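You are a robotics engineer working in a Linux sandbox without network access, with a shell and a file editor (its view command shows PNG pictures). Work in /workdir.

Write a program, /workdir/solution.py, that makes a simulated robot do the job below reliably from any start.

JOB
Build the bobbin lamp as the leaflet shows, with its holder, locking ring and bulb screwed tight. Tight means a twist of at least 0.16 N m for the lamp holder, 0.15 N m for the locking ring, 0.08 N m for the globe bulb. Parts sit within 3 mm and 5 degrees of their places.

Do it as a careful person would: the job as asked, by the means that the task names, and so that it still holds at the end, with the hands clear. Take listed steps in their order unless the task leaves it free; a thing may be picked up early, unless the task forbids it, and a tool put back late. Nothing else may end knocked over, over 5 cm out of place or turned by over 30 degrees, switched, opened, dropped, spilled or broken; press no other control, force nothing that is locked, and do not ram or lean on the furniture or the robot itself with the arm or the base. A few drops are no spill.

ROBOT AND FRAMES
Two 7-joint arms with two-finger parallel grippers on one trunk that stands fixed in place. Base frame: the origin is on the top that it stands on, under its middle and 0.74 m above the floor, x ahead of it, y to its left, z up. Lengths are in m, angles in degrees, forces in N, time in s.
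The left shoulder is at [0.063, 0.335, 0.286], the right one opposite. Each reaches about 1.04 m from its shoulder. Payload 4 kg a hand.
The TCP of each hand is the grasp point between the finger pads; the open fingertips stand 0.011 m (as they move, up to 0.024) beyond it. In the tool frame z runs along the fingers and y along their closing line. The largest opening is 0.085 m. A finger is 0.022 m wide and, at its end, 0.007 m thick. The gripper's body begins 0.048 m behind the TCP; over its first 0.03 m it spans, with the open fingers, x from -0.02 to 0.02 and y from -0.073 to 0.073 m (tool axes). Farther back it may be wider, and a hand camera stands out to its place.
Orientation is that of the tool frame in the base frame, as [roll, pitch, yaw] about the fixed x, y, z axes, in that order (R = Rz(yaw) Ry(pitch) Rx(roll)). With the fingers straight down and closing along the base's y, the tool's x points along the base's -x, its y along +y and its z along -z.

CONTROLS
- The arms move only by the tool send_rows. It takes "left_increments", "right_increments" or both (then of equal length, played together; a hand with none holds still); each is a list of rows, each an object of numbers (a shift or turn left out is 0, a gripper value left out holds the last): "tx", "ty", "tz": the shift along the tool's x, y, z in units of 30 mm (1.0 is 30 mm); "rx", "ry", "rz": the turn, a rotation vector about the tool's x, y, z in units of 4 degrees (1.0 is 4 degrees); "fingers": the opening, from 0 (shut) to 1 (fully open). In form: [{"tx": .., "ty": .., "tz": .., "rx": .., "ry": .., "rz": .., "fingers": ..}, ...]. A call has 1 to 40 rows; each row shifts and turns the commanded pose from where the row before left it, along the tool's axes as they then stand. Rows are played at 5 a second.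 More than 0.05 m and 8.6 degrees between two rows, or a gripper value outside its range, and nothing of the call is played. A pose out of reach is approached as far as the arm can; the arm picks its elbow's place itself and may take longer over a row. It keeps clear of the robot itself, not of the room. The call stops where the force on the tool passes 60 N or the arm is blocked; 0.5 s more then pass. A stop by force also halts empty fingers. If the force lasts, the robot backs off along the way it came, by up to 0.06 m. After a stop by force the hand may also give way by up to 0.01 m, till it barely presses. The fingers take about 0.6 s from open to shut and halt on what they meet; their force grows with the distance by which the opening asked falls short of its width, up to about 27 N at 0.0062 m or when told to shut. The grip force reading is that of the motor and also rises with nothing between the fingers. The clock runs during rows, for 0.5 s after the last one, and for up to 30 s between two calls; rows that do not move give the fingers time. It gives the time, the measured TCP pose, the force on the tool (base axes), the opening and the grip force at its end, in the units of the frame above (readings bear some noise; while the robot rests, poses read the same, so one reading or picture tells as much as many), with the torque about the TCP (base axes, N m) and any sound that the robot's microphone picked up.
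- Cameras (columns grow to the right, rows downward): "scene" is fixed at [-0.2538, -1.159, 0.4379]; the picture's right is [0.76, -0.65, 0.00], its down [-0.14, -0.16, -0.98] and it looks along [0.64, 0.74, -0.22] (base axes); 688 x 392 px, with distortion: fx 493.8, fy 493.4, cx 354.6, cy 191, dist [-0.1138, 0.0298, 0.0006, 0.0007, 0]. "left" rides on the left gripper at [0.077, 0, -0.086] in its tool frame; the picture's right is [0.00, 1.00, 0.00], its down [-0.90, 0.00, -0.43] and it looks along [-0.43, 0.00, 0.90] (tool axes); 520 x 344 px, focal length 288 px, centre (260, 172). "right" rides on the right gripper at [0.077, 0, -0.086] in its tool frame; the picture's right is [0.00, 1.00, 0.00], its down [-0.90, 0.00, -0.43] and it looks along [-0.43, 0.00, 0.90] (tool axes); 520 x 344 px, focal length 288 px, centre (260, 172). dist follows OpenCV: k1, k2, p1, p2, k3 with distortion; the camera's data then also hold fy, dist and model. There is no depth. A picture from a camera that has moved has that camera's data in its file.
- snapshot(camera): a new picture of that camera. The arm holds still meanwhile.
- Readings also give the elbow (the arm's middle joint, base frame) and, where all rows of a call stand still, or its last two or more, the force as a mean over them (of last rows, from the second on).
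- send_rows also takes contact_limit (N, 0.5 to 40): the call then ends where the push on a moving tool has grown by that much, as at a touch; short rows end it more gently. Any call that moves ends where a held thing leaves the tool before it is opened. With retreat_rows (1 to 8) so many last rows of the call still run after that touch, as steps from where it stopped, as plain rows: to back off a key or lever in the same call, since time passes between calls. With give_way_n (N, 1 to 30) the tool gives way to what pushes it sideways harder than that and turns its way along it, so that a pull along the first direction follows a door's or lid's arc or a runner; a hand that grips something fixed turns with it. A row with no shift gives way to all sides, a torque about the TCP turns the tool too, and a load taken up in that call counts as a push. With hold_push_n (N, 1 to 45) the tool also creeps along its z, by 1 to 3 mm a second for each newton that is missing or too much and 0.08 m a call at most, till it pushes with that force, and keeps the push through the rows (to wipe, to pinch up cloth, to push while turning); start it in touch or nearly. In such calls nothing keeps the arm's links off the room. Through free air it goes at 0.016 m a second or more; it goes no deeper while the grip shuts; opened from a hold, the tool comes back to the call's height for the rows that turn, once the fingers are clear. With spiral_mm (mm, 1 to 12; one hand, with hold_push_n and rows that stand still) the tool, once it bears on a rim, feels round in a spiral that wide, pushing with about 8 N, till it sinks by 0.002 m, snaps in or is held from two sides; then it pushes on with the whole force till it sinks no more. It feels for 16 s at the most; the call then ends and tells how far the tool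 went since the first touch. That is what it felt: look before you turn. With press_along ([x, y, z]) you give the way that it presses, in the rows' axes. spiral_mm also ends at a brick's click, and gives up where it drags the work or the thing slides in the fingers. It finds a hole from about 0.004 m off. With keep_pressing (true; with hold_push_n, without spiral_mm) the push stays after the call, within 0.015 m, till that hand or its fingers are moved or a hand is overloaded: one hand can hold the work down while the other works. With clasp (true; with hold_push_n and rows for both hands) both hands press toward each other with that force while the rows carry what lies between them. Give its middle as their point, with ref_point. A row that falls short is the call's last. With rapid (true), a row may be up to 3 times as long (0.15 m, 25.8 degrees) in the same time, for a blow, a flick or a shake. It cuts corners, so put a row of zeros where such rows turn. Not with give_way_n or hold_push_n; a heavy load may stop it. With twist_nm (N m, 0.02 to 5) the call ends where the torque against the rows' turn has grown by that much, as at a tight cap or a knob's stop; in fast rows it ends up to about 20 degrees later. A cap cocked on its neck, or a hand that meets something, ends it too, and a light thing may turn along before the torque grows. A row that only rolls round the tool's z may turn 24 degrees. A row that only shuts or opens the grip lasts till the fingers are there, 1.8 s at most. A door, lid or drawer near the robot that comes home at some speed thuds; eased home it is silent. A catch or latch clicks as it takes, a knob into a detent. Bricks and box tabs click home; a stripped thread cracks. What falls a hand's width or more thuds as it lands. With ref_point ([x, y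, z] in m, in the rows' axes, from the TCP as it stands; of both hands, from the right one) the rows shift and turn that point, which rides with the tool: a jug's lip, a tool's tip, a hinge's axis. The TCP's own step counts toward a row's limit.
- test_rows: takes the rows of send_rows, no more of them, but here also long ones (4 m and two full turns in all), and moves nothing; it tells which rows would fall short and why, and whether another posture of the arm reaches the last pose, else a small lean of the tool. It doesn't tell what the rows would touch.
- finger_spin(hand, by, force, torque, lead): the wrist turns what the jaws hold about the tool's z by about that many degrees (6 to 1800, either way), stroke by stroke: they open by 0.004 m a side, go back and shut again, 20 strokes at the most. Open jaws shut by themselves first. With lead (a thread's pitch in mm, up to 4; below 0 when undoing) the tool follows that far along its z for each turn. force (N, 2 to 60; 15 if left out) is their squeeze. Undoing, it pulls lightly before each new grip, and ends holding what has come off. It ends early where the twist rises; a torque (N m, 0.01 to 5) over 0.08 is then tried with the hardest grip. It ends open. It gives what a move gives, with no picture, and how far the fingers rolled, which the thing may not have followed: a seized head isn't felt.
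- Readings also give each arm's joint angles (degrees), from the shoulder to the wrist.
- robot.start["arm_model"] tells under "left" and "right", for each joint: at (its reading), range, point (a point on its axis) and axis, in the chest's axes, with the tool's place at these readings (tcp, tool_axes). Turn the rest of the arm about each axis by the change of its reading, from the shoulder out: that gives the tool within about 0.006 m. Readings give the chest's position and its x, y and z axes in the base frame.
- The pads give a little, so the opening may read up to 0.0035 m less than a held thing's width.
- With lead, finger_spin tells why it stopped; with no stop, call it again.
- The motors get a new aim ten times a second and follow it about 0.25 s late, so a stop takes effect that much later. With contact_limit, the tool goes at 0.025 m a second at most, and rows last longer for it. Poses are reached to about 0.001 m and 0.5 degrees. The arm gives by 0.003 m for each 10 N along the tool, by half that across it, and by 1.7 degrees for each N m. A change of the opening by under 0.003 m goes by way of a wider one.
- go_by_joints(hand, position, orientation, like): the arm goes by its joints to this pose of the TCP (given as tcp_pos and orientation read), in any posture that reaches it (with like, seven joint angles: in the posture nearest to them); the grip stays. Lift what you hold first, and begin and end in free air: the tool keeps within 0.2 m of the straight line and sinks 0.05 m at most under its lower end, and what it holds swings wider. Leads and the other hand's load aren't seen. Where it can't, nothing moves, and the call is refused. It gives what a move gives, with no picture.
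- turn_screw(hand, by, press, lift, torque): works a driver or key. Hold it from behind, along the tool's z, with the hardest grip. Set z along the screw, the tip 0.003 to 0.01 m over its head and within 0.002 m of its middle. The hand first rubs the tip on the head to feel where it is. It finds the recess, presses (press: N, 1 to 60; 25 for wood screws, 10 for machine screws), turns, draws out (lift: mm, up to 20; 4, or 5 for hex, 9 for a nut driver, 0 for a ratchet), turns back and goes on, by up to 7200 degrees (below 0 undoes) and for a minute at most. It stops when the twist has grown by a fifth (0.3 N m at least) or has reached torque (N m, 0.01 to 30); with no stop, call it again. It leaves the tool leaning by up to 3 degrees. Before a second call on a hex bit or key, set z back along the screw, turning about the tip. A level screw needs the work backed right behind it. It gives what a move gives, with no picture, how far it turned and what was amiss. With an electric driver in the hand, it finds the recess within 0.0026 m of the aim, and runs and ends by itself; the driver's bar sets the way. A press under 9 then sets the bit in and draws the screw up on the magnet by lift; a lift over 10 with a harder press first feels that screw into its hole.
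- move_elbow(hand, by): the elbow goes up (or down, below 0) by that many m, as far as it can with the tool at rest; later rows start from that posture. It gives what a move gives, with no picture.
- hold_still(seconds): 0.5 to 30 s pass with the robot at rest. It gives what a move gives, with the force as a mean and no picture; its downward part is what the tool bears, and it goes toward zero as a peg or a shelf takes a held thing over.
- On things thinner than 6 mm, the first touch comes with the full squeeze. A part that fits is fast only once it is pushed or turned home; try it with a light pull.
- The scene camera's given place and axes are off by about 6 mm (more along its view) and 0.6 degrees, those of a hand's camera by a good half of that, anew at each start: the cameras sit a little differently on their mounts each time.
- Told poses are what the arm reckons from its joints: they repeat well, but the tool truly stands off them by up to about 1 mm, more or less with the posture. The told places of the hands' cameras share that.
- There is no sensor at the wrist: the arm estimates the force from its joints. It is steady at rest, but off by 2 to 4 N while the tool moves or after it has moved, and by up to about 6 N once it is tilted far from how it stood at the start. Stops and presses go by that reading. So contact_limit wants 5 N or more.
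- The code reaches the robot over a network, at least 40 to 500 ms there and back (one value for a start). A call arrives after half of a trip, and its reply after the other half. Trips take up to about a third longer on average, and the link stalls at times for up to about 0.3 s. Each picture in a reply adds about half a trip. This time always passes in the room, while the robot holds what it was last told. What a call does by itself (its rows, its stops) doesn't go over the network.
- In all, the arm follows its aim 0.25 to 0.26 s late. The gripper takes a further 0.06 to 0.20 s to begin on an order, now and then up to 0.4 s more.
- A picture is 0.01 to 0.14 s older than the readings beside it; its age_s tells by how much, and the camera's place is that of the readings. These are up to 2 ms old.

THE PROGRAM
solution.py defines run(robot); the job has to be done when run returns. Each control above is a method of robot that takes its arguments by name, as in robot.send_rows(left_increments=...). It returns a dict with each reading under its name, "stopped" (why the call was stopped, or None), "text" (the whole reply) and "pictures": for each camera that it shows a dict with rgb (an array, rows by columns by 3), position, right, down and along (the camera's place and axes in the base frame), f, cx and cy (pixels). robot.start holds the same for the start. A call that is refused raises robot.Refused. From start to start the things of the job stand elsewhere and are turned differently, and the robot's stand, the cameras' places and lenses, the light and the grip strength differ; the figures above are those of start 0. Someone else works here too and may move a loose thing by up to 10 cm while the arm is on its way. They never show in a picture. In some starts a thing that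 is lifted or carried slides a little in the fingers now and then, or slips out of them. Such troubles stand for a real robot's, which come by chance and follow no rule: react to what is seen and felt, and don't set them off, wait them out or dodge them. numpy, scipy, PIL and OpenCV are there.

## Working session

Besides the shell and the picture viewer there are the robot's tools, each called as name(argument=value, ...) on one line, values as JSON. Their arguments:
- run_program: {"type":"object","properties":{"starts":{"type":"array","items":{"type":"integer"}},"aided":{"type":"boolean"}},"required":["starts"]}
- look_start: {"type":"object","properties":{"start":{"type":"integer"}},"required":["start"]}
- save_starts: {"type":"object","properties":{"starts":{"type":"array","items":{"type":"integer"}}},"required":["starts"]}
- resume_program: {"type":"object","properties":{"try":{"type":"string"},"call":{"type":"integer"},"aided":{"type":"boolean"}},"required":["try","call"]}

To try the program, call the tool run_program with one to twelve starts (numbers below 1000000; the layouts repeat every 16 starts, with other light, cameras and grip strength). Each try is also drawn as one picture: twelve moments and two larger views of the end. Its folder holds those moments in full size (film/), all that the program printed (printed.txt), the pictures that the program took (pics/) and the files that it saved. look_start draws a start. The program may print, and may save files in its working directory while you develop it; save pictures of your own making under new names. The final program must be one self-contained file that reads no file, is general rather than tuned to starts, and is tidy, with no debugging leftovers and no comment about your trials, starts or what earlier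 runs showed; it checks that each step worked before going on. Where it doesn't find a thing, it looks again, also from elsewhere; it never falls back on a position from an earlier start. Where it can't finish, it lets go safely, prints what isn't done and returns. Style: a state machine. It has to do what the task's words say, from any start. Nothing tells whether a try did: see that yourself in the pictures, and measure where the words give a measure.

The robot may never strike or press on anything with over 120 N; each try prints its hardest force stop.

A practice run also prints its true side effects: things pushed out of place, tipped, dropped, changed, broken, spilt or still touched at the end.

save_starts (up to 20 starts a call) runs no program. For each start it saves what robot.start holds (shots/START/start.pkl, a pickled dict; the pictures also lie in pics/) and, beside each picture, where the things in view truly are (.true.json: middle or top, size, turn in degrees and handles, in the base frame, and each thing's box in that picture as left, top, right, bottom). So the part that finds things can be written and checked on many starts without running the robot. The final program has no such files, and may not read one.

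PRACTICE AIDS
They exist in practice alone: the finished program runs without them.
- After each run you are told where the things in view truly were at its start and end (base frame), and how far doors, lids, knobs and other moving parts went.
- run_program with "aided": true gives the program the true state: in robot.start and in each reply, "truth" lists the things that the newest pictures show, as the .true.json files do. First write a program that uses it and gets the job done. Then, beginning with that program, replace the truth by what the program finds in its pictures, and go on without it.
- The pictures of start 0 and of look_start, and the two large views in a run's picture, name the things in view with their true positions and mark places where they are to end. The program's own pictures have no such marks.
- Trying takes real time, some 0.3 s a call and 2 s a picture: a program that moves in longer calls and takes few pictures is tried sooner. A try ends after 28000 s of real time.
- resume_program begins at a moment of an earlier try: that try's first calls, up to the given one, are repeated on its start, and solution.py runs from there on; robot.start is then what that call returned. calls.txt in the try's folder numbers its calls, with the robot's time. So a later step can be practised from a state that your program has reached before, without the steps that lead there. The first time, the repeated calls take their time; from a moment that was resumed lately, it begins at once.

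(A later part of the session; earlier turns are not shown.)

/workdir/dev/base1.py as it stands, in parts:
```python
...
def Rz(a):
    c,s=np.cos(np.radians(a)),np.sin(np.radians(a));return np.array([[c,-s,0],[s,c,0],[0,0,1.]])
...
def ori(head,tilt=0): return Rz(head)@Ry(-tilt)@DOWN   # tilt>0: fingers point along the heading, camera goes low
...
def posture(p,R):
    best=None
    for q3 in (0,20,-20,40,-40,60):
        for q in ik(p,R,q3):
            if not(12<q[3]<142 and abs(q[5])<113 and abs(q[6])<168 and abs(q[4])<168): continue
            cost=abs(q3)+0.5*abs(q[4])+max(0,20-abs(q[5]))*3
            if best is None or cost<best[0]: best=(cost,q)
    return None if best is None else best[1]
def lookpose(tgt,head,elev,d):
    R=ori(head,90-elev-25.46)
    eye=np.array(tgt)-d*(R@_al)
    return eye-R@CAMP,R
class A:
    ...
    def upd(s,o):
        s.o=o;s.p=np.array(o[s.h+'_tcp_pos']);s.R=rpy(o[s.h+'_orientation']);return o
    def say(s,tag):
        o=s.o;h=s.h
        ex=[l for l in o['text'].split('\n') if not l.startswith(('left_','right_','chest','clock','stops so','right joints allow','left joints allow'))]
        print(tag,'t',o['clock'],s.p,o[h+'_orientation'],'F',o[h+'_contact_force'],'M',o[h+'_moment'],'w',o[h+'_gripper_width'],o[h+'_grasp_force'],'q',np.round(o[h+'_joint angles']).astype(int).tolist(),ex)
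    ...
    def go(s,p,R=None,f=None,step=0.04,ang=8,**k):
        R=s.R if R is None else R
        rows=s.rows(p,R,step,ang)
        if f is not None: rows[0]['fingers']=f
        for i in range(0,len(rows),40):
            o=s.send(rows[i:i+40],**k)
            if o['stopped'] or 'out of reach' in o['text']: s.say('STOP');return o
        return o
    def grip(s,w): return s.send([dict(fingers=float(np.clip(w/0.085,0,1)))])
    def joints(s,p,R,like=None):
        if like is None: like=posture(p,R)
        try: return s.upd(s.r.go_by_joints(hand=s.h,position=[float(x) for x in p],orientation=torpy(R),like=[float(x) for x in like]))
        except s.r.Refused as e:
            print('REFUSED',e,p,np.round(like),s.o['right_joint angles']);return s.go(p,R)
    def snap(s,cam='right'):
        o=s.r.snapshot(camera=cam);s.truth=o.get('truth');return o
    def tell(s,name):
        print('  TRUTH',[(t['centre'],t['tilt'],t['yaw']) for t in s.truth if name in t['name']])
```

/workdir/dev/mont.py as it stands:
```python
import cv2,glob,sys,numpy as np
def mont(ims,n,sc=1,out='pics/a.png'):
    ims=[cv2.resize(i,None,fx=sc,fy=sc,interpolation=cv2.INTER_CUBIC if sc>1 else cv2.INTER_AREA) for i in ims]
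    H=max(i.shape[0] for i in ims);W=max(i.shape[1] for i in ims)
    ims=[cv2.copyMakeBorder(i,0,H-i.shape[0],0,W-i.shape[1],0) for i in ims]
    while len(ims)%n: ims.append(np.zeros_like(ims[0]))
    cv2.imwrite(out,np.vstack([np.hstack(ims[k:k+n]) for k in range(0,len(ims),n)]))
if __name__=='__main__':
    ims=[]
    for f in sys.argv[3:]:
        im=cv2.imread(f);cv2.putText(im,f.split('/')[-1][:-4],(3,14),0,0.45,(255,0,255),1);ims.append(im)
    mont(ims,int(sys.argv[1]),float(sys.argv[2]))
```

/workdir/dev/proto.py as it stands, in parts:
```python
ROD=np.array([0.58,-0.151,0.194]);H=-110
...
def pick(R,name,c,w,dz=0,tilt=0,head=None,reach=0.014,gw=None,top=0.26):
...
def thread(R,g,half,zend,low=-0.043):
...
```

run_program(starts=[5], aided=true)

```text
start 5: the program ran to its end; ended at 234 s after 132 calls; force stops 0; side effects: none; picture: runs/010_start5/film.png
truly, at the start (base frame, m): wooden bobbin middle [0.357, -0.043, 0.022], turned 69.0 degrees; brass spacer middle [0.45, -0.276, 0.024], turned 0.0 degrees; wooden bobbin middle [0.249, -0.212, 0.022], turned -43.0 degrees; brass spacer middle [0.39, -0.276, 0.024], turned 0.0 degrees; wooden bobbin middle [0.723, -0.362, 0.01], turned 97.0 degrees; brass spacer middle [0.33, -0.276, 0.024], turned 0.0 degrees; wooden bobbin middle [0.57, -0.305, 0.022], turned -101.0 degrees; brass spacer middle [0.27, -0.276, 0.024], turned 0.0 degrees; wooden bobbin middle [0.228, -0.032, 0.022], turned 162.0 degrees; neck collar middle [0.275, -0.37, 0.006], turned 11.0 degrees; leaf shade middle [0.911, -0.081, 0.061], turned -14.0 degrees; lamp holder middle [0.411, -0.137, 0.041], turned 5.0 degrees; locking ring middle [0.634, -0.295, 0.018], turned 25.0 degrees; globe bulb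 middle [0.739, -0.045, 0.05], turned -71.0 degrees; lamp plinth middle [0.58, -0.151, 0.103], turned 0.0 degrees; lamp board middle [0.58, -0.181, 0.015], turned 0.0 degrees
truly, at the end (base frame, m): wooden bobbin middle [0.58, -0.151, 0.05], turned 42.0 degrees; brass spacer middle [0.485, -0.264, 0.016], turned -134.0 degrees; wooden bobbin middle [0.58, -0.151, 0.07], turned -7.0 degrees; brass spacer middle [0.58, -0.152, 0.084], turned -20.0 degrees; wooden bobbin middle [0.581, -0.152, 0.098], turned -106.0 degrees; brass spacer middle [0.581, -0.152, 0.112], turned 74.0 degrees; wooden bobbin middle [0.579, -0.151, 0.125], turned -30.0 degrees; brass spacer middle [0.58, -0.151, 0.139], turned 63.0 degrees; wooden bobbin middle [0.579, -0.151, 0.153], turned 170.0 degrees; neck collar middle [0.58, -0.151, 0.169], turned 96.0 degrees; leaf shade middle [0.911, -0.081, 0.061], turned -14.0 degrees; lamp holder middle [0.411, -0.137, 0.041], turned 5.0 degrees; locking ring middle [0.634, -0.295, 0.018], turned 25.0 degrees; globe bulb middle [0.739, -0.045, 0.05], turned -71.0 degrees; lamp plinth middle [0.58, -0.151, 0.103], turned 0.0 degrees; lamp board middle [0.58, -0.181, 0.015], turned 0.0 degrees
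, 50] []
up t 176.4 [ 0.5797 -0.1513  0.2606] [-179.9, -0.2, 69.9] F [0.6, -1.4, 0.4] M [0.1, 0.11, 0.01] w 0.0549 0.1 q [18, 35, -2, 66, 1, 79, 50] []
grip t 184.4 [ 0.2743 -0.2753  0.0423] [180.0, 12.0, 14.3] F [2.3, -1.4, -1.1] M [0.08, 0.48, -0.02] w 0.0279 22.0 q [14, 30, 0, 136, 0, 26, 0] []
down t 194.0 [ 0.5814 -0.1478  0.1676] [-179.9, 12.0, 70.3] F [1.4, -1.0, -1.6] M [-0.05, 0.4, 0.0] w 0.0276 21.8 q [23, 46, -1, 65, 10, 78, 43] []
open t 195.0 [ 0.5814 -0.1478  0.1686] [179.8, 12.0, 70.2] F [1.5, -1.7, -1.2] M [-0.01, 0.48, -0.1] w 0.0399 0.0 q [23, 45, -1, 65, 10, 78, 43] []
up t 196.2 [ 0.582  -0.1481  0.2597] [179.7, 11.9, 70.3] F [1.7, -1.6, 0.3] M [0.05, 0.28, -0.09] w 0.0399 0.0 q [23, 42, -2, 55, 10, 92, 45] []
grip t 204.2 [ 0.2281 -0.0312  0.0365] [179.9, -0.1, 60.6] F [1.7, -1.7, 1.0] M [0.12, 0.38, 0.09] w 0.0381 22.3 q [60, 33, -1, 126, 2, 21, -2] []
down t 213.1 [ 0.5798 -0.1505  0.1795] [-180.0, -0.3, 70.2] F [1.3, -2.0, -0.9] M [0.21, 0.26, 0.13] w 0.0381 21.8 q [18, 38, -1, 75, 0, 66, 51] []
open t 214.1 [ 0.5797 -0.1505  0.1795] [-180.0, -0.3, 70.2] F [1.2, -1.9, -0.7] M [0.21, 0.23, 0.13] w 0.0507 0.0 q [18, 38, -1, 75, 0, 66, 51] []
up t 215.3 [ 0.5799 -0.1505  0.2611] [179.8, 0.0, 69.7] F [-0.3, -1.7, -1.7] M [0.24, 0.11, 0.05] w 0.0507 0.0 q [18, 35, -1, 66, 1, 79, 50] []
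grip t 222.9 [ 0.2781 -0.3706  0.0268] [180.0, 9.7, -10.5] F [1.4, -2.0, 0.2] M [0.19, 0.21, 0.08] w 0.0219 22.0 q [-10, 32, 0, 139, -1, 19, 1] []
down t 231.4 [ 0.5815 -0.1477  0.2004] [179.8, 9.9, 70.0] F [1.6, -1.9, -1.9] M [0.08, 0.38, 0.05] w 0.0219 21.2 q [23, 43, -1, 64, 8, 80, 44] []
open t 232.5 [ 0.5817 -0.1477  0.2007] [-179.7, 9.8, 70.1] F [0.3, -3.0, -0.9] M [0.27, 0.16, 0.03] w 0.0339 0.2 q [22, 43, -1, 63, 8, 81, 45] []
up t 233.5 [ 0.581 -0.148  0.26 ] [179.9, 9.9, 70.0] F [0.4, -2.3, -1.3] M [0.09, 0.24, 0.0] w 0.0339 0.1 q [23, 41, -1, 56, 8, 90, 46] []
wooden bobbin [0.58, -0.151, 0.05] 0
brass spacer [0.485, -0.264, 0.016] 180
wooden bobbin [0.58, -0.151, 0.07] 0
brass spacer [0.58, -0.152, 0.084] 0
wooden bobbin [0.581, -0.152, 0.098] 0
brass spacer [0.581, -0.152, 0.112] 0
wooden bobbin [0.579, -0.151, 0.125] 0
brass spacer [0.58, -0.151, 0.139] 0
wooden bobbin [0.579, -0.151, 0.153] 0
neck collar [0.58, -0.151, 0.169] 0
leaf shade [0.911, -0.081, 0.061] 0
lamp holder [0.411, -0.137, 0.041] 0
locking ring [0.634, -0.295, 0.018] 0
globe bulb [0.739, -0.045, 0.05] 0
lamp plinth [0.58, -0.151, 0.103] 0
lamp board [0.58, -0.181, 0.015] 0
```

```bash
cd /workdir; D=$(ls -d runs/* | tail -1); head -12 $D/printed.txt | cut -c1-330; grep -E "heard|REF|STOP|moved" $D/printed.txt; tail -2 $D/calls.txt
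```

```text
[0.0711, 0.3299, 0.7058] [29.3, 1.1, 15.6, 79.2, -0.4, 99.7, 136.3]
grip t 19.3 [ 0.3508 -0.0406  0.0349] [-179.7, 35.0, 150.0] F [-4.7, -1.0, 8.8] M [-0.12, 0.31, -0.09] w 0.0537 21.1 q [74, 45, 5, 115, 53, 40, 33] []
down t 32.2 [ 0.5765 -0.1451  0.0632] [179.4, 35.1, 124.4] F [0.8, -0.6, 2.5] M [0.09, 0.47, 0.1] w 0.0537 21.7 q [40, 50, 3, 89, 44, 52, 55] []
open t 33.2 [ 0.5765 -0.1451  0.0632] [179.4, 35.1, 124.4] F [0.6, -0.4, 1.6] M [0.04, 0.41, 0.09] w 0.0663 0.2 q [40, 50, 3, 89, 44, 52, 55] []
up t 34.9 [ 0.5771 -0.1453  0.2598] [-179.9, 35.0, 125.2] F [0.1, -0.3, 1.5] M [0.04, 0.44, -0.06] w 0.0663 0.1 q [37, 35, -2, 77, 38, 74, 74] []
grip t 46.4 [ 0.4504 -0.2854  0.0376] [-179.9, 34.9, -89.9] F [2.9, -3.4, 0.9] M [0.27, 0.16, 0.35] w 0.0267 21.8 q [-21, 45, -3, 114, -47, 44, -31] []
STOP t 55.0 [ 0.5537 -0.1661  0.2238] [-179.8, 35.2, 149.6] F [-0.8, -1.7, 2.4] M [0.26, 0.27, 0.09] w 0.0 17.4 q [70, 93, 136, 104, -84, 100, -176] ['right hand out of reach, approached as far as the arm can: row 17 (row 17: joint 7 at its end (1 is at the shoulder); short by 0.01 m and 7.0 degrees)']
STOP t 56.0 [ 0.5532 -0.1672  0.2206] [-179.8, 35.1, 149.5] F [0.1, -1.7, 2.1] M [0.28, 0.31, 0.03] w 0.0 18.0 q [67, 96, 141, 104, -87, 106, -175] ['right hand out of reach, approached as far as the arm can: row 2 (row 2: joint 7 at its end (1 is at the shoulder); short by 0.004 m and 1.0 degrees)']
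down t 56.0 [ 0.5532 -0.1672  0.2206] [-179.8, 35.1, 149.5] F [0.1, -1.7, 2.1] M [0.28, 0.31, 0.03] w 0.0 18.0 q [67, 96, 141, 104, -87, 106, -175] ['right hand out of reach, approached as far as the arm can: row 2 (row 2: joint 7 at its end (1 is at the shoulder); short by 0.004 m and 1.0 degrees)']
open t 57.2 [ 0.5531 -0.1672  0.2206] [-179.8, 35.1, 149.5] F [-0.1, -2.1, 2.1] M [0.33, 0.27, 0.06] w 0.012 0.2 q [67, 96, 141, 104, -87, 106, -175] []
STOP t 58.0 [ 0.5531 -0.1672  0.2206] [-179.8, 35.1, 149.5] F [0.3, -1.9, 2.4] M [0.28, 0.34, 0.02] w 0.012 0.0 q [67, 96, 141, 104, -87, 106, -175] ['right hand out of reach, approached as far as the arm can: row 1 (row 1: joint 7 at its end (1 is at the shoulder); short by 0.01 m and 6.0 degrees)']
up t 58.0 [ 0.5531 -0.1672  0.2206] [-179.8, 35.1, 149.5] F [0.3, -1.9, 2.4] M [0.28, 0.34, 0.02] w 0.012 0.0 q [67, 96, 141, 104, -87, 106, -175] ['right hand out of reach, approached as far as the arm can: row 1 (row 1: joint 7 at its end (1 is at the shoulder); short by 0.01 m and 6.0 degrees)']
STOP t 55.0 [ 0.5537 -0.1661  0.2238] [-179.8, 35.2, 149.6] F [-0.8, -1.7, 2.4] M [0.26, 0.27, 0.09] w 0.0 17.4 q [70, 93, 136, 104, -84, 100, -176] ['right hand out of reach, approached as far as the arm can: row 17 (row 17: joint 7 at its end (1 is at the shoulder); short by 0.01 m and 7.0 degrees)']
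STOP t 56.0 [ 0.5532 -0.1672  0.2206] [-179.8, 35.1, 149.5] F [0.1, -1.7, 2.1] M [0.28, 0.31, 0.03] w 0.0 18.0 q [67, 96, 141, 104, -87, 106, -175] ['right hand out of reach, approached as far as the arm can: row 2 (row 2: joint 7 at its end (1 is at the shoulder); short by 0.004 m and 1.0 degrees)']
STOP t 58.0 [ 0.5531 -0.1672  0.2206] [-179.8, 35.1, 149.5] F [0.3, -1.9, 2.4] M [0.28, 0.34, 0.02] w 0.012 0.0 q [67, 96, 141, 104, -87, 106, -175] ['right hand out of reach, approached as far as the arm can: row 1 (row 1: joint 7 at its end (1 is at the shoulder); short by 0.01 m and 6.0 degrees)']
131 233.5 s send_rows
132 233.6 s snapshot
```

```bash
cd /workdir; sed -n 12,28p runs/010_start5/calls.txt; cat dev/base1.py dev/proto.py - > solution.py <<'E'
def run(robot):
    R=A(robot,'right')
    B='bobbin';S='spacer'
    thread(R,pick(R,S,[0.45,-0.276],0.027,0,0,-90,0.018),0.004,0.064)
    thread(R,pick(R,B,[0.249,-0.212],0.048,0,10,None,0.015),0.01,0.078)
    thread(R,pick(R,S,[0.39,-0.276],0.027,0,0,-90,0.018),0.004,0.092)
    thread(R,pick(R,B,[0.723,-0.362],0.044,0,0,90,0.015),0.01,0.106)
    thread(R,pick(R,S,[0.33,-0.276],0.027,0,0,180,0.018),0.004,0.12)
    thread(R,pick(R,B,[0.57,-0.305],0.041,0,0,180,0.015),0.01,0.134)
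    thread(R,pick(R,S,[0.27,-0.276],0.027,0,12,None,0.018),0.004,0.148)
    thread(R,pick(R,B,[0.228,-0.032],0.037,0,0,None,0.015),0.01,0.162)
    thread(R,pick(R,'collar',[0.275,-0.37],0.021,0,10,None,0.0215),0.006,0.178)
    R.snap()
    for t in R.truth: print(t['name'],t['centre'],t['tilt'])
E
```

```text
12 32.2 s send_rows
13 33.2 s send_rows
14 34.9 s send_rows
15 42.1 s go_by_joints
16 42.2 s snapshot
17 43.7 s send_rows
18 43.8 s snapshot
19 45.2 s send_rows
20 46.4 s send_rows
21 48.2 s send_rows
22 49.0 s go_by_joints
23 49.1 s snapshot
24 55.0 s send_rows
25 56.0 s send_rows
26 57.2 s send_rows
27 58.0 s send_rows
28 67.6 s go_by_joints
```

resume_program(try="runs/010_start5", call=14, aided=true)

```text
start 5: the program ran to its end; ended at 225 s after 118 calls; force stops 0; side effects: none; picture: runs/011_start5/film.png
truly, at the start (base frame, m): wooden bobbin middle [0.357, -0.043, 0.022], turned 69.0 degrees; brass spacer middle [0.45, -0.276, 0.024], turned 0.0 degrees; wooden bobbin middle [0.249, -0.212, 0.022], turned -43.0 degrees; brass spacer middle [0.39, -0.276, 0.024], turned 0.0 degrees; wooden bobbin middle [0.723, -0.362, 0.01], turned 97.0 degrees; brass spacer middle [0.33, -0.276, 0.024], turned 0.0 degrees; wooden bobbin middle [0.57, -0.305, 0.022], turned -101.0 degrees; brass spacer middle [0.27, -0.276, 0.024], turned 0.0 degrees; wooden bobbin middle [0.228, -0.032, 0.022], turned 162.0 degrees; neck collar middle [0.275, -0.37, 0.006], turned 11.0 degrees; leaf shade middle [0.911, -0.081, 0.061], turned -14.0 degrees; lamp holder middle [0.411, -0.137, 0.041], turned 5.0 degrees; locking ring middle [0.634, -0.295, 0.018], turned 25.0 degrees; globe bulb middle [0.739, -0.045, 0.05], turned -71.0 degrees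; lamp plinth middle [0.58, -0.151, 0.103], turned 0.0 degrees; lamp board middle [0.58, -0.181, 0.015], turned 0.0 degrees
truly, at the end (base frame, m): wooden bobbin middle [0.581, -0.151, 0.05], turned 42.0 degrees; brass spacer middle [0.42, -0.278, 0.016], turned -2.0 degrees; wooden bobbin middle [0.58, -0.152, 0.07], turned -6.0 degrees; brass spacer middle [0.579, -0.151, 0.084], turned -19.0 degrees; wooden bobbin middle [0.579, -0.151, 0.098], turned -109.0 degrees; brass spacer middle [0.58, -0.152, 0.112], turned 69.0 degrees; wooden bobbin middle [0.58, -0.152, 0.125], turned -26.0 degrees; brass spacer middle [0.58, -0.151, 0.139], turned 58.0 degrees; wooden bobbin middle [0.58, -0.151, 0.153], turned 170.0 degrees; neck collar middle [0.58, -0.151, 0.169], turned 96.0 degrees; leaf shade middle [0.911, -0.081, 0.061], turned -14.0 degrees; lamp holder middle [0.411, -0.137, 0.041], turned 5.0 degrees; locking ring middle [0.634, -0.295, 0.018], turned 25.0 degrees; globe bulb middle [0.739, -0.045, 0.05], turned -71.0 degrees; lamp plinth middle [0.58, -0.151, 0.103], turned 0.0 degrees; lamp board middle [0.58, -0.181, 0.015], turned 0.0 degrees

up t 165.3 [ 0.5799 -0.1509  0.2608] [-179.8, 0.0, 69.8] F [1.3, -1.0, -1.5] M [0.07, 0.33, -0.03] w 0.0537 0.0 q [18, 35, -2, 66, 1, 79, 50] []
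grip t 173.6 [ 0.2744 -0.2743  0.0414] [-179.8, 11.7, 14.3] F [1.9, -0.7, -1.6] M [-0.02, 0.37, 0.06] w 0.0279 22.0 q [15, 30, 1, 136, -2, 25, 2] []
down t 183.3 [ 0.5816 -0.1477  0.1677] [179.6, 12.1, 70.1] F [1.9, -1.1, -1.5] M [0.03, 0.47, -0.02] w 0.0279 21.6 q [23, 46, -2, 65, 10, 78, 43] []
open t 184.8 [ 0.5816 -0.1477  0.1676] [179.6, 12.1, 70.1] F [2.2, -0.9, -0.9] M [-0.04, 0.52, -0.03] w 0.0399 0.0 q [23, 46, -2, 65, 10, 78, 43] []
up t 186.2 [ 0.5816 -0.1482  0.2606] [-179.8, 11.9, 70.0] F [2.1, -1.2, -0.8] M [-0.06, 0.55, -0.04] w 0.0399 0.2 q [23, 42, -2, 54, 10, 92, 45] []
grip t 194.1 [ 0.2283 -0.0312  0.0376] [179.6, 0.0, 60.8] F [1.1, -0.9, 0.7] M [-0.1, 0.25, -0.09] w 0.0381 21.4 q [60, 33, -1, 126, 2, 22, -2] []
down t 203.5 [ 0.5801 -0.1504  0.1788] [-179.6, 0.1, 69.6] F [2.4, -0.2, 1.2] M [-0.03, 0.35, 0.0] w 0.0381 21.7 q [18, 39, -1, 75, 0, 67, 50] []
open t 204.8 [ 0.58   -0.1504  0.1789] [179.9, 0.2, 69.6] F [2.2, -0.1, 1.3] M [-0.03, 0.34, -0.02] w 0.0501 0.1 q [19, 39, -1, 75, 1, 66, 50] []
up t 206.1 [ 0.58   -0.1506  0.2605] [-179.8, 0.0, 70.2] F [1.3, -2.0, -0.6] M [0.11, 0.22, 0.14] w 0.0495 0.1 q [18, 35, -1, 66, 1, 79, 51] []
grip t 213.7 [ 0.2782 -0.3709  0.0263] [179.8, 10.1, -10.9] F [0.9, -2.5, -0.1] M [0.28, 0.28, 0.06] w 0.0216 21.2 q [-10, 32, 0, 138, 0, 20, 0] []
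down t 222.4 [ 0.5819 -0.1478  0.2008] [-179.8, 10.0, 70.0] F [1.6, -1.2, 0.0] M [0.03, 0.43, 0.08] w 0.0216 21.2 q [22, 43, -1, 63, 8, 81, 45] []
open t 223.9 [ 0.582  -0.1478  0.2006] [-179.8, 10.0, 70.0] F [1.7, -1.4, 0.5] M [0.06, 0.42, 0.05] w 0.0339 0.0 q [22, 43, -1, 63, 8, 81, 45] []
up t 224.9 [ 0.5816 -0.1482  0.2606] [179.9, 9.7, 70.0] F [1.8, -0.9, -1.8] M [0.01, 0.35, 0.07] w 0.0339 0.1 q [22, 41, -1, 56, 8, 90, 46] []
wooden bobbin [0.581, -0.151, 0.05] 0
brass spacer [0.42, -0.278, 0.016] 0
wooden bobbin [0.58, -0.152, 0.07] 0
brass spacer [0.579, -0.151, 0.084] 0
wooden bobbin [0.579, -0.151, 0.098] 0
brass spacer [0.58, -0.152, 0.112] 0
wooden bobbin [0.58, -0.152, 0.125] 0
brass spacer [0.58, -0.151, 0.139] 0
wooden bobbin [0.58, -0.151, 0.153] 0
neck collar [0.58, -0.151, 0.169] 0
leaf shade [0.911, -0.081, 0.061] 0
lamp holder [0.411, -0.137, 0.041] 0
locking ring [0.634, -0.295, 0.018] 0
globe bulb [0.739, -0.045, 0.05] 0
lamp plinth [0.58, -0.151, 0.103] 0
lamp board [0.58, -0.181, 0.015] 0
```

```bash
cd /workdir; D=$(ls -d runs/* | tail -1); echo $D; grep -E "heard|REF|STOP|moved" $D/printed.txt | cut -c1-300; tail -2 $D/calls.txt
```

```text
runs/011_start5
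STOP t 44.5 [ 0.449  -0.2762  0.2615] [179.9, 0.0, 89.7] F [0.3, -1.5, -0.5] M [0.09, 0.08, -0.05] w 0.0 16.8 q [6, 14, -2, 99, 0, 67, 82] ['heard: thud', 'stopped in row 6 (right hand): the held thing left the tool; the commanded pose is now the measured one']
STOP t 49.3 [ 0.5799 -0.1504  0.2179] [-179.9, -0.1, 70.0] F [-0.2, -2.0, 0.3] M [0.12, 0.06, 0.05] w 0.0 17.2 q [19, 37, 0, 71, 0, 72, 51] ["stopped in row 3 (right hand): the force on the tool changed by as much as was asked; the commanded pose now lies on the row's line, as far along as the tool 
131 224.9 s send_rows
132 225.0 s snapshot
```

```bash
cd /workdir; cat dev/base1.py dev/proto.py - > solution.py <<'E'
def run(robot):
    R=A(robot,'right')
    thread(R,pick(R,'spacer',[0.42,-0.278],0.027,0,0,180,0.0215),0.004,0.179)
    # holder: centre z 0.041, top 0.070; grip centre 12 mm under the top
    pick(R,'holder',[0.411,-0.137],0.038,0.016,0,None,0.012,0.03,0.30)
    Q=ori(H)
    R.joints(ROD+[0,0,0.09],Q);R.snap();R.tell('holder')
    R.go(ROD+[0,0,0.057+0.004],Q,step=0.02);R.say('near');R.snap();R.tell('holder');R.snap('scene')
    R.go([R.p[0],R.p[1],ROD[2]+0.04],Q,step=0.002,contact_limit=5);R.say('down');R.snap();R.tell('holder')
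    for k in range(4):
        o=R.upd(robot.finger_spin(hand='right',by=720,force=20,torque=0.2,lead=1.0));R.say('spin');R.snap();R.tell('holder');R.tell('plinth')
E
```

```text
(no output)
```

resume_program(try="runs/011_start5", call=132, aided=true)

```text
start 5: the program ran to its end; ended at 376 s after 35 calls; force stops 0; side effects: none; picture: runs/012_start5/film.png
truly, at the start (base frame, m): wooden bobbin middle [0.357, -0.043, 0.022], turned 69.0 degrees; brass spacer middle [0.45, -0.276, 0.024], turned 0.0 degrees; wooden bobbin middle [0.249, -0.212, 0.022], turned -43.0 degrees; brass spacer middle [0.39, -0.276, 0.024], turned 0.0 degrees; wooden bobbin middle [0.723, -0.362, 0.01], turned 97.0 degrees; brass spacer middle [0.33, -0.276, 0.024], turned 0.0 degrees; wooden bobbin middle [0.57, -0.305, 0.022], turned -101.0 degrees; brass spacer middle [0.27, -0.276, 0.024], turned 0.0 degrees; wooden bobbin middle [0.228, -0.032, 0.022], turned 162.0 degrees; neck collar middle [0.275, -0.37, 0.006], turned 11.0 degrees; leaf shade middle [0.911, -0.081, 0.061], turned -14.0 degrees; lamp holder middle [0.411, -0.137, 0.041], turned 5.0 degrees; locking ring middle [0.634, -0.295, 0.018], turned 25.0 degrees; globe bulb middle [0.739, -0.045, 0.05], turned -71.0 degrees; lamp plinth middle [0.58, -0.151, 0.103], turned 0.0 degrees; lamp board middle [0.58, -0.181, 0.015], turned 0.0 degrees
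truly, at the end (base frame, m): wooden bobbin middle [0.581, -0.151, 0.05], turned 42.0 degrees; brass spacer middle [0.523, -0.245, 0.016], turned 28.0 degrees; wooden bobbin middle [0.58, -0.151, 0.07], turned -4.0 degrees; brass spacer middle [0.58, -0.151, 0.084], turned -15.0 degrees; wooden bobbin middle [0.58, -0.151, 0.098], turned -105.0 degrees; brass spacer middle [0.58, -0.151, 0.112], turned 75.0 degrees; wooden bobbin middle [0.58, -0.151, 0.125], turned -30.0 degrees; brass spacer middle [0.58, -0.15, 0.139], turned 53.0 degrees; wooden bobbin middle [0.58, -0.151, 0.153], turned 170.0 degrees; neck collar middle [0.58, -0.151, 0.169], turned 100.0 degrees; leaf shade middle [0.911, -0.081, 0.061], turned -14.0 degrees; lamp holder middle [0.58, -0.151, 0.214], turned 48.0 degrees; locking ring middle [0.634, -0.295, 0.018], turned 25.0 degrees; globe bulb middle [0.739, -0.045, 0.05], turned -71.0 degrees; lamp plinth middle [0.58, -0.151, 0.103], turned 0.0 degrees; lamp board middle [0.58, -0.181, 0.015], turned 0.0 degrees
 0.09] w 0.012 0.0 q [18, 37, -2, 71, 1, 72, 50] []
up t 248.2 [ 0.5789 -0.1511  0.2605] [180.0, 0.0, 70.0] F [1.3, -1.4, -1.0] M [0.02, 0.26, 0.03] w 0.012 0.1 q [18, 35, -2, 66, 1, 79, 50] []
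grip t 255.6 [ 0.411  -0.1374  0.0689] [179.8, 0.2, 28.5] F [0.3, -1.4, -0.5] M [0.06, 0.03, 0.09] w 0.0273 21.8 q [30, 33, 1, 114, -1, 34, 1] []
  TRUTH [([0.58, -0.151, 0.256], 0, 46.0)]
near t 262.0 [ 0.5797 -0.1509  0.2556] [179.7, 0.1, 70.2] F [1.6, -1.9, -1.0] M [0.23, 0.3, 0.1] w 0.0273 22.1 q [18, 35, -2, 67, 1, 78, 50] []
  TRUTH [([0.58, -0.15, 0.227], 0, 47.0)]
STOP t 264.3 [ 0.5798 -0.1516  0.2445] [179.7, 0.2, 70.2] F [0.7, -2.3, 1.6] M [0.19, 0.3, 0.2] w 0.0273 21.3 q [18, 36, -2, 68, 1, 76, 50] ["stopped in row 7 (right hand): the force on the tool changed by as much as was asked; the commanded pose now lies on the row's line, as far along as the tool got"]
down t 264.3 [ 0.5798 -0.1516  0.2445] [179.7, 0.2, 70.2] F [0.7, -2.3, 1.6] M [0.19, 0.3, 0.2] w 0.0273 21.3 q [18, 36, -2, 68, 1, 76, 50] ["stopped in row 7 (right hand): the force on the tool changed by as much as was asked; the commanded pose now lies on the row's line, as far along as the tool got"]
  TRUTH [([0.58, -0.151, 0.217], 0, 47.0)]
spin t 313.2 [ 0.5799 -0.151   0.2425] [-179.8, 0.3, -110.1] F [1.7, -1.2, -0.4] M [0.09, 0.28, 0.01] w 0.0411 0.0 q [34, 37, 28, 70, -17, 77, -117] ['fingers rolled: 720.0', 'strokes: 5']
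  TRUTH [([0.58, -0.151, 0.215], 0, 45.0)]
  TRUTH [([0.58, -0.151, 0.103], 0, 0.0)]
spin t 352.9 [ 0.5801 -0.1515  0.2418] [-179.6, -0.2, -40.4] F [0.2, -2.1, 0.3] M [0.2, 0.11, 0.03] w 0.0408 0.1 q [24, 35, 10, 70, -6, 75, -55] ['fingers rolled: 330.0', 'strokes: 4', 'stopped: the twist at the wrist rose to the torque asked for']
  TRUTH [([0.58, -0.151, 0.214], 0, 49.0)]
  TRUTH [([0.58, -0.151, 0.103], 0, 0.0)]
spin t 364.5 [ 0.58   -0.1515  0.2417] [-179.8, -0.2, -42.2] F [0.1, -0.7, -0.7] M [0.01, 0.05, 0.07] w 0.0408 0.1 q [24, 35, 10, 69, -6, 76, -57] ['fingers rolled: 1.0', 'strokes: 2', 'stopped: the twist at the wrist rose to the torque asked for']
  TRUTH [([0.58, -0.151, 0.214], 0, 49.0)]
  TRUTH [([0.58, -0.151, 0.103], 0, 0.0)]
spin t 376.1 [ 0.5802 -0.1515  0.2418] [-180.0, -0.1, -43.5] F [0.2, -1.4, -0.3] M [0.06, 0.16, 0.04] w 0.0408 0.0 q [25, 36, 11, 69, -6, 76, -58] ['fingers rolled: 1.0', 'strokes: 2', 'stopped: the twist at the wrist rose to the torque asked for']
  TRUTH [([0.58, -0.151, 0.214], 0, 48.0)]
  TRUTH [([0.58, -0.151, 0.103], 0, 0.0)]
```

```bash
cd /workdir; D=$(ls -d runs/* | tail -1); echo $D; tail -20 $D/calls.txt
```

```text
runs/012_start5
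148 253.0 s send_rows
149 253.1 s snapshot
150 254.3 s send_rows
151 255.6 s send_rows
152 257.5 s send_rows
153 260.8 s go_by_joints
154 260.9 s snapshot
155 262.0 s send_rows
156 262.1 s snapshot
157 262.2 s snapshot
158 264.3 s send_rows
159 264.4 s snapshot
160 313.2 s finger_spin
161 313.3 s snapshot
162 352.9 s finger_spin
163 353.0 s snapshot
164 364.5 s finger_spin
165 364.6 s snapshot
166 376.1 s finger_spin
167 376.2 s snapshot
```

```bash
cd /workdir; head -4 runs/012_start5/printed.txt | cut -c1-420; sed -n 133,147p runs/012_start5/calls.txt | tr '\n' ';'; echo; head -3 runs/011_start5/printed.txt | cut -c1-200;  python3 dev/mont.py 2 1.0 runs/012_start5/pics/$(ls runs/012_start5/pics | grep right.png | tail -7 | head -1) runs/012_start5/pics/$(ls runs/012_start5/pics | grep scene.png | tail -1) runs/012_start5/pics/$(ls runs/012_start5/pics | grep right.png | tail -6 | head -1) runs/012_start5/pics/$(ls runs/012_start5/pics | grep right.png | tail -1)
```

```text
grip t 238.3 [ 0.5242 -0.2458  0.0438] [-179.8, -0.4, -0.1] F [0.9, -2.1, 11.2] M [0.03, 0.42, -0.03] w 0.0 11.9 q [11, 41, 1, 101, -1, 37, -9] []
STOP t 239.3 [ 0.5225 -0.2453  0.0669] [179.8, -0.4, 0.5] F [0.6, -0.5, -1.4] M [0.05, 0.19, -0.01] w 0.0 17.5 q [11, 39, 1, 101, -1, 40, -9] ['stopped in row 3 (right hand): the held thing left the tool; the commanded pose is now the measured one']
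STOP t 245.9 [ 0.5792 -0.1509  0.2177] [-179.7, 0.1, 70.0] F [0.2, -1.4, -0.4] M [0.18, 0.13, 0.14] w 0.0 17.8 q [18, 37, -2, 71, 1, 73, 50] ["stopped in row 4 (right hand): the force on the tool changed by as much as was asked; the commanded pose now lies on the row's line, as far along as the tool got"]
down t 245.9 [ 0.5792 -0.1509  0.2177] [-179.7, 0.1, 70.0] F [0.2, -1.4, -0.4] M [0.18, 0.13, 0.14] w 0.0 17.8 q [18, 37, -2, 71, 1, 73, 50] ["stopped in row 4 (right hand): the force on the tool changed by as much as was asked; the commanded pose now lies on the row's line, as far along as the tool got"]
133 233.7 s go_by_joints;134 233.8 s snapshot;135 235.5 s send_rows;136 235.6 s snapshot;137 236.9 s send_rows;138 238.3 s send_rows;139 239.3 s send_rows;140 243.2 s go_by_joints;141 243.2 s snapshot;142 244.5 s send_rows;143 245.9 s send_rows;144 247.2 s send_rows;145 248.2 s send_rows;146 251.5 s go_by_joints;147 251.6 s snapshot;
grip t 42.2 [ 0.4497 -0.2761  0.0425] [-179.9, 0.0, 89.7] F [0.6, 0.0, 0.9] M [-0.12, 0.16, 0.1] w 0.0273 21.6 q [8, 36, 0, 116, 0, 28, 82] []
STOP t 44.5 [ 0.449  -0.2762  0.2615] [179.9, 0.0, 89.7] F [0.3, -1.5, -0.5] M [0.09, 0.08, -0.05] w 0.0 16.8 q [6, 14, -2, 99, 0, 67, 82] ['heard: thud', 'stopped in row 6 (right hand): the held thin
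STOP t 49.3 [ 0.5799 -0.1504  0.2179] [-179.9, -0.1, 70.0] F [-0.2, -2.0, 0.3] M [0.12, 0.06, 0.05] w 0.0 17.2 q [19, 37, 0, 71, 0, 72, 51] ["stopped in row 3 (right hand): the force on the tool chang
```

View /workdir/pics/a.png

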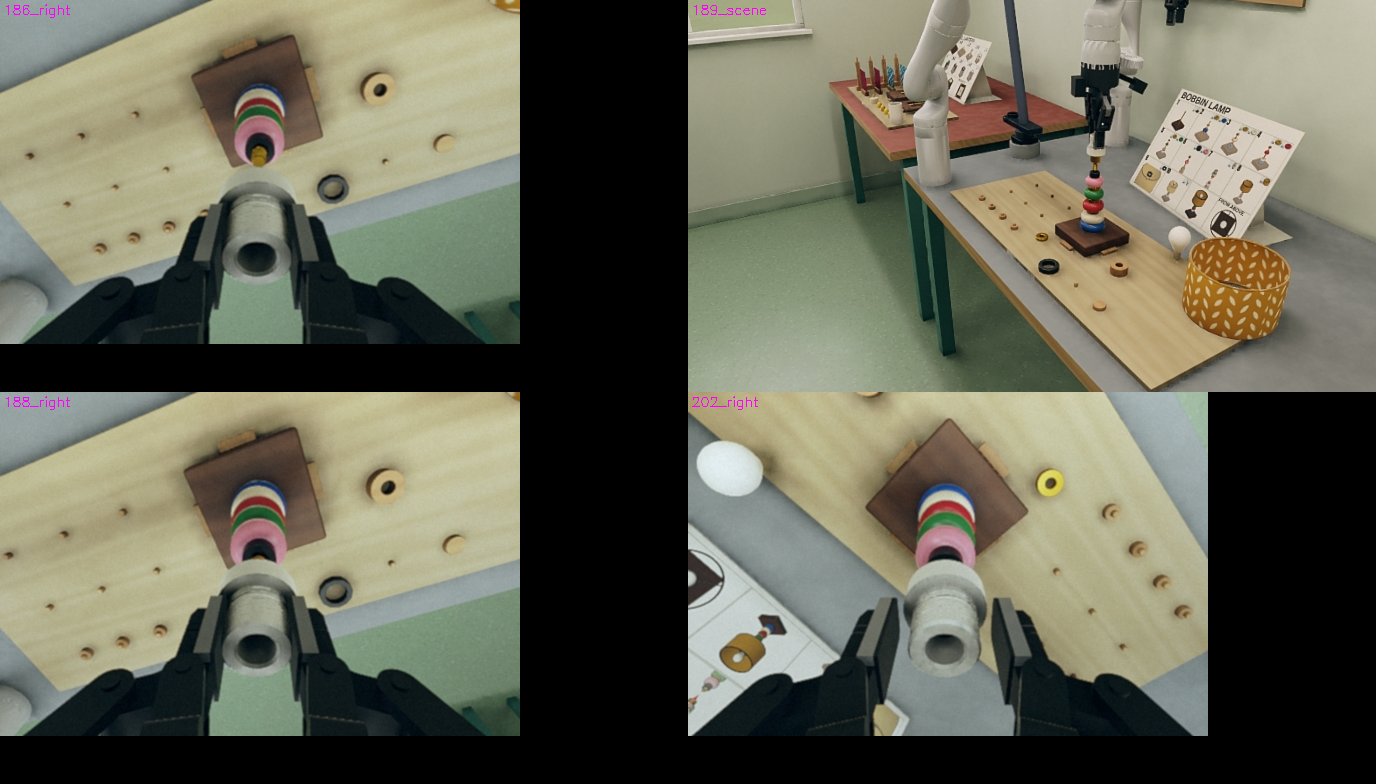

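```bash
cd /workdir; cat dev/base1.py dev/proto.py - > solution.py <<'E'
def run(robot):
    R=A(robot,'right')
    R.go([R.p[0],R.p[1],0.32])
    p,Q=lookpose([0.58,-0.151,0.215],-70,8,0.16)
    R.joints(p+[0,0,0.08],Q);R.go(p,Q,f=1);R.snap();R.go(p+[0,0,0.08],Q)
    c=np.array([0.911,-0.081,0.112]);r=0.0835
    best=None
    for phi in range(0,360,10):
        for sg in(90,-90):
            for t in range(0,-55,-5):
                Q=ori(phi+sg,t);p=c+r*Rz(phi)[:,0]+[0,0,-0.012]-0.008*Q[:,2]
                q=posture(p,Q);q2=posture(p+[0,0,0.06],Q)
                if q is not None and q2 is not None and abs(q[2])<1:
                    if best is None or -t<best[0]: best=(-t,phi,sg,p,Q,q)
                    break
    t,phi,sg,p,Q,q=best;print(best)
    p2=p+[-0.08,0,0.16]
    R.joints(p2,Q);R.go(p+[0,0,0.06],Q,f=0.4);R.snap();R.tell('shade')
    R.go(p,Q,step=0.005,contact_limit=8);R.say('at');R.grip(0);R.say('grip');R.snap();R.tell('shade')
    R.go(p+[0,0,0.04],Q,step=0.01);R.say('lift');R.snap();R.tell('shade')
    R.go([p[0]-0.15,p[1],0.39],Q,step=0.02);R.say('high');R.snap();R.tell('shade')
    tr=np.array([t for t in R.truth if 'shade' in t['name']][0]['centre'])
    R.go(R.p+[0.58-tr[0],-0.151-tr[1],0],step=0.02);R.snap();R.tell('shade');R.snap('scene')
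    tr=np.array([t for t in R.truth if 'shade' in t['name']][0]['centre'])
    R.go(R.p+[0.58-tr[0],-0.151-tr[1],0.243+0.05+0.008-tr[2]],step=0.01);R.say('over');R.snap();R.tell('shade')
    R.go(R.p+[0,0,-0.045],step=0.002,contact_limit=5);R.say('down');R.snap();R.tell('shade')
    R.grip(0.03);R.say('open');R.go(R.p+[0,0,0.06],step=0.02);R.snap();R.tell('shade');R.snap('scene')
E
```

```text
(no output)
```

resume_program(try="runs/012_start5", call=163, aided=true)

```text
start 5: the program ran to its end; ended at 391 s after 26 calls; force stops 0; side effects: none; picture: runs/013_start5/film.png
truly, at the start (base frame, m): wooden bobbin middle [0.357, -0.043, 0.022], turned 69.0 degrees; brass spacer middle [0.45, -0.276, 0.024], turned 0.0 degrees; wooden bobbin middle [0.249, -0.212, 0.022], turned -43.0 degrees; brass spacer middle [0.39, -0.276, 0.024], turned 0.0 degrees; wooden bobbin middle [0.723, -0.362, 0.01], turned 97.0 degrees; brass spacer middle [0.33, -0.276, 0.024], turned 0.0 degrees; wooden bobbin middle [0.57, -0.305, 0.022], turned -101.0 degrees; brass spacer middle [0.27, -0.276, 0.024], turned 0.0 degrees; wooden bobbin middle [0.228, -0.032, 0.022], turned 162.0 degrees; neck collar middle [0.275, -0.37, 0.006], turned 11.0 degrees; leaf shade middle [0.911, -0.081, 0.061], turned -14.0 degrees; lamp holder middle [0.411, -0.137, 0.041], turned 5.0 degrees; locking ring middle [0.634, -0.295, 0.018], turned 25.0 degrees; globe bulb middle [0.739, -0.045, 0.05], turned -71.0 degrees; lamp plinth middle [0.58, -0.151, 0.103], turned 0.0 degrees; lamp board middle [0.58, -0.181, 0.015], turned 0.0 degrees
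truly, at the end (base frame, m): wooden bobbin middle [0.581, -0.151, 0.05], turned 42.0 degrees; brass spacer middle [0.523, -0.245, 0.016], turned 28.0 degrees; wooden bobbin middle [0.58, -0.151, 0.07], turned -4.0 degrees; brass spacer middle [0.58, -0.151, 0.084], turned -15.0 degrees; wooden bobbin middle [0.58, -0.151, 0.098], turned -105.0 degrees; brass spacer middle [0.58, -0.151, 0.112], turned 75.0 degrees; wooden bobbin middle [0.58, -0.151, 0.125], turned -30.0 degrees; brass spacer middle [0.58, -0.151, 0.139], turned 53.0 degrees; wooden bobbin middle [0.58, -0.151, 0.153], turned 170.0 degrees; leaf shade middle [0.58, -0.151, 0.241], turned -16.0 degrees; lamp holder middle [0.58, -0.151, 0.214], turned 51.0 degrees; locking ring middle [0.634, -0.295, 0.018], turned 25.0 degrees; globe bulb middle [0.739, -0.045, 0.05], turned -71.0 degrees; lamp plinth middle [0.58, -0.151, 0.103], turned 0.0 degrees; lamp board middle [0.58, -0.181, 0.015], turned 0.0 degrees; lamp leaflet middle [0.585, 0.206, 0.133], turned -8.0 degrees
(30, 120, 90, array([ 0.8658, -0.0107,  0.1069]), array([[ 0.75 ,  0.5  ,  0.433],
       [ 0.433, -0.866,  0.25 ],
       [ 0.5  ,  0.   , -0.866]]), array([19.8065, 72.7341,  0.    , 23.7887, -6.2765, 54.0343, 12.5469]))
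  TRUTH [([0.911, -0.081, 0.061], 0, -14.0)]
at t 372.1 [ 0.8652 -0.0116  0.1067] [-180.0, -30.0, 30.1] F [-0.1, -0.5, 3.0] M [0.12, 0.09, 0.01] w 0.0345 0.1 q [19, 72, -2, 24, -4, 54, 12] []
grip t 373.3 [ 0.8656 -0.0109  0.1071] [-179.9, -30.0, 30.0] F [0.4, -0.7, 3.5] M [0.21, 0.1, 0.07] w 0.0051 20.0 q [19, 73, -2, 24, -5, 54, 12] []
  TRUTH [([0.91, -0.08, 0.062], 0, -14.0)]
lift t 374.8 [ 0.8645 -0.0109  0.1458] [-179.9, -29.9, 30.0] F [-0.9, -0.1, 0.3] M [0.08, -0.07, -0.02] w 0.0051 20.4 q [20, 72, -2, 19, -4, 60, 12] []
  TRUTH [([0.909, -0.08, 0.1], 0, -14.0)]
high t 378.6 [ 0.7148 -0.0096  0.39  ] [-179.9, -29.9, 30.0] F [-0.1, 0.9, 1.2] M [0.09, 0.17, -0.05] w 0.0048 19.3 q [24, 39, -1, 43, -2, 68, 5] []
  TRUTH [([0.762, -0.078, 0.343], 3, -15.0)]
  TRUTH [([0.579, -0.15, 0.343], 4, -15.0)]
over t 383.3 [ 0.5337 -0.0822  0.3468] [179.7, -30.1, 29.7] F [-0.3, -0.2, 1.8] M [0.1, 0.12, -0.01] w 0.0048 19.6 q [25, 11, -3, 95, -1, 44, 3] []
  TRUTH [([0.58, -0.151, 0.3], 3, -15.0)]
STOP t 388.2 [ 0.5332 -0.0827  0.3122] [179.8, -30.0, 29.5] F [-0.7, 0.7, 0.8] M [-0.02, 0.19, -0.06] w 0.0048 19.7 q [24, 12, -3, 100, -1, 38, 3] ["stopped in row 21 (right hand): the force on the tool changed by as much as was asked; the commanded pose now lies on the row's line, as far along as the tool got"]
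down t 388.2 [ 0.5332 -0.0827  0.3122] [179.8, -30.0, 29.5] F [-0.7, 0.7, 0.8] M [-0.02, 0.19, -0.06] w 0.0048 19.7 q [24, 12, -3, 100, -1, 38, 3] ["stopped in row 21 (right hand): the force on the tool changed by as much as was asked; the commanded pose now lies on the row's line, as far along as the tool got"]
  TRUTH [([0.579, -0.152, 0.266], 3, -15.0)]
open t 389.6 [ 0.5336 -0.0825  0.3127] [179.8, -30.0, 29.5] F [-0.6, 0.3, 2.5] M [0.03, 0.08, -0.02] w 0.03 0.1 q [24, 12, -3, 100, -1, 38, 3] []
  TRUTH [([0.58, -0.151, 0.241], 0, -16.0)]
```

```bash
cd /workdir; D=$(ls -d runs/* | tail -1); echo $D; head -8 $D/printed.txt | cut -c1-250; tail -3 $D/calls.txt; ls $D/pics | grep png | tail -12
```

```text
runs/013_start5
(30, 120, 90, array([ 0.8658, -0.0107,  0.1069]), array([[ 0.75 ,  0.5  ,  0.433],
       [ 0.433, -0.866,  0.25 ],
       [ 0.5  ,  0.   , -0.866]]), array([19.8065, 72.7341,  0.    , 23.7887, -6.2765, 54.0343, 12.5469]))
  TRUTH [([0.911, -0.081, 0.061], 0, -14.0)]
at t 372.1 [ 0.8652 -0.0116  0.1067] [-180.0, -30.0, 30.1] F [-0.1, -0.5, 3.0] M [0.12, 0.09, 0.01] w 0.0345 0.1 q [19, 72, -2, 24, -4, 54, 12] []
grip t 373.3 [ 0.8656 -0.0109  0.1071] [-179.9, -30.0, 30.0] F [0.4, -0.7, 3.5] M [0.21, 0.1, 0.07] w 0.0051 20.0 q [19, 73, -2, 24, -5, 54, 12] []
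  TRUTH [([0.91, -0.08, 0.062], 0, -14.0)]
lift t 374.8 [ 0.8645 -0.0109  0.1458] [-179.9, -29.9, 30.0] F [-0.9, -0.1, 0.3] M [0.08, -0.07, -0.02] w 0.0051 20.4 q [20, 72, -2, 19, -4, 60, 12] []
187 390.8 s send_rows
188 390.9 s snapshot
189 391.0 s snapshot
199_right.png
203_right.png
207_right.png
211_right.png
213_right.png
215_right.png
217_right.png
218_scene.png
220_right.png
222_right.png
225_right.png
226_scene.png
```

```bash
cd /workdir; P=runs/013_start5/pics; python3 dev/mont.py 3 1.0 $P/203_right.png $P/207_right.png $P/217_right.png $P/222_right.png $P/225_right.png $P/226_scene.png
```

```text
(no output)
```

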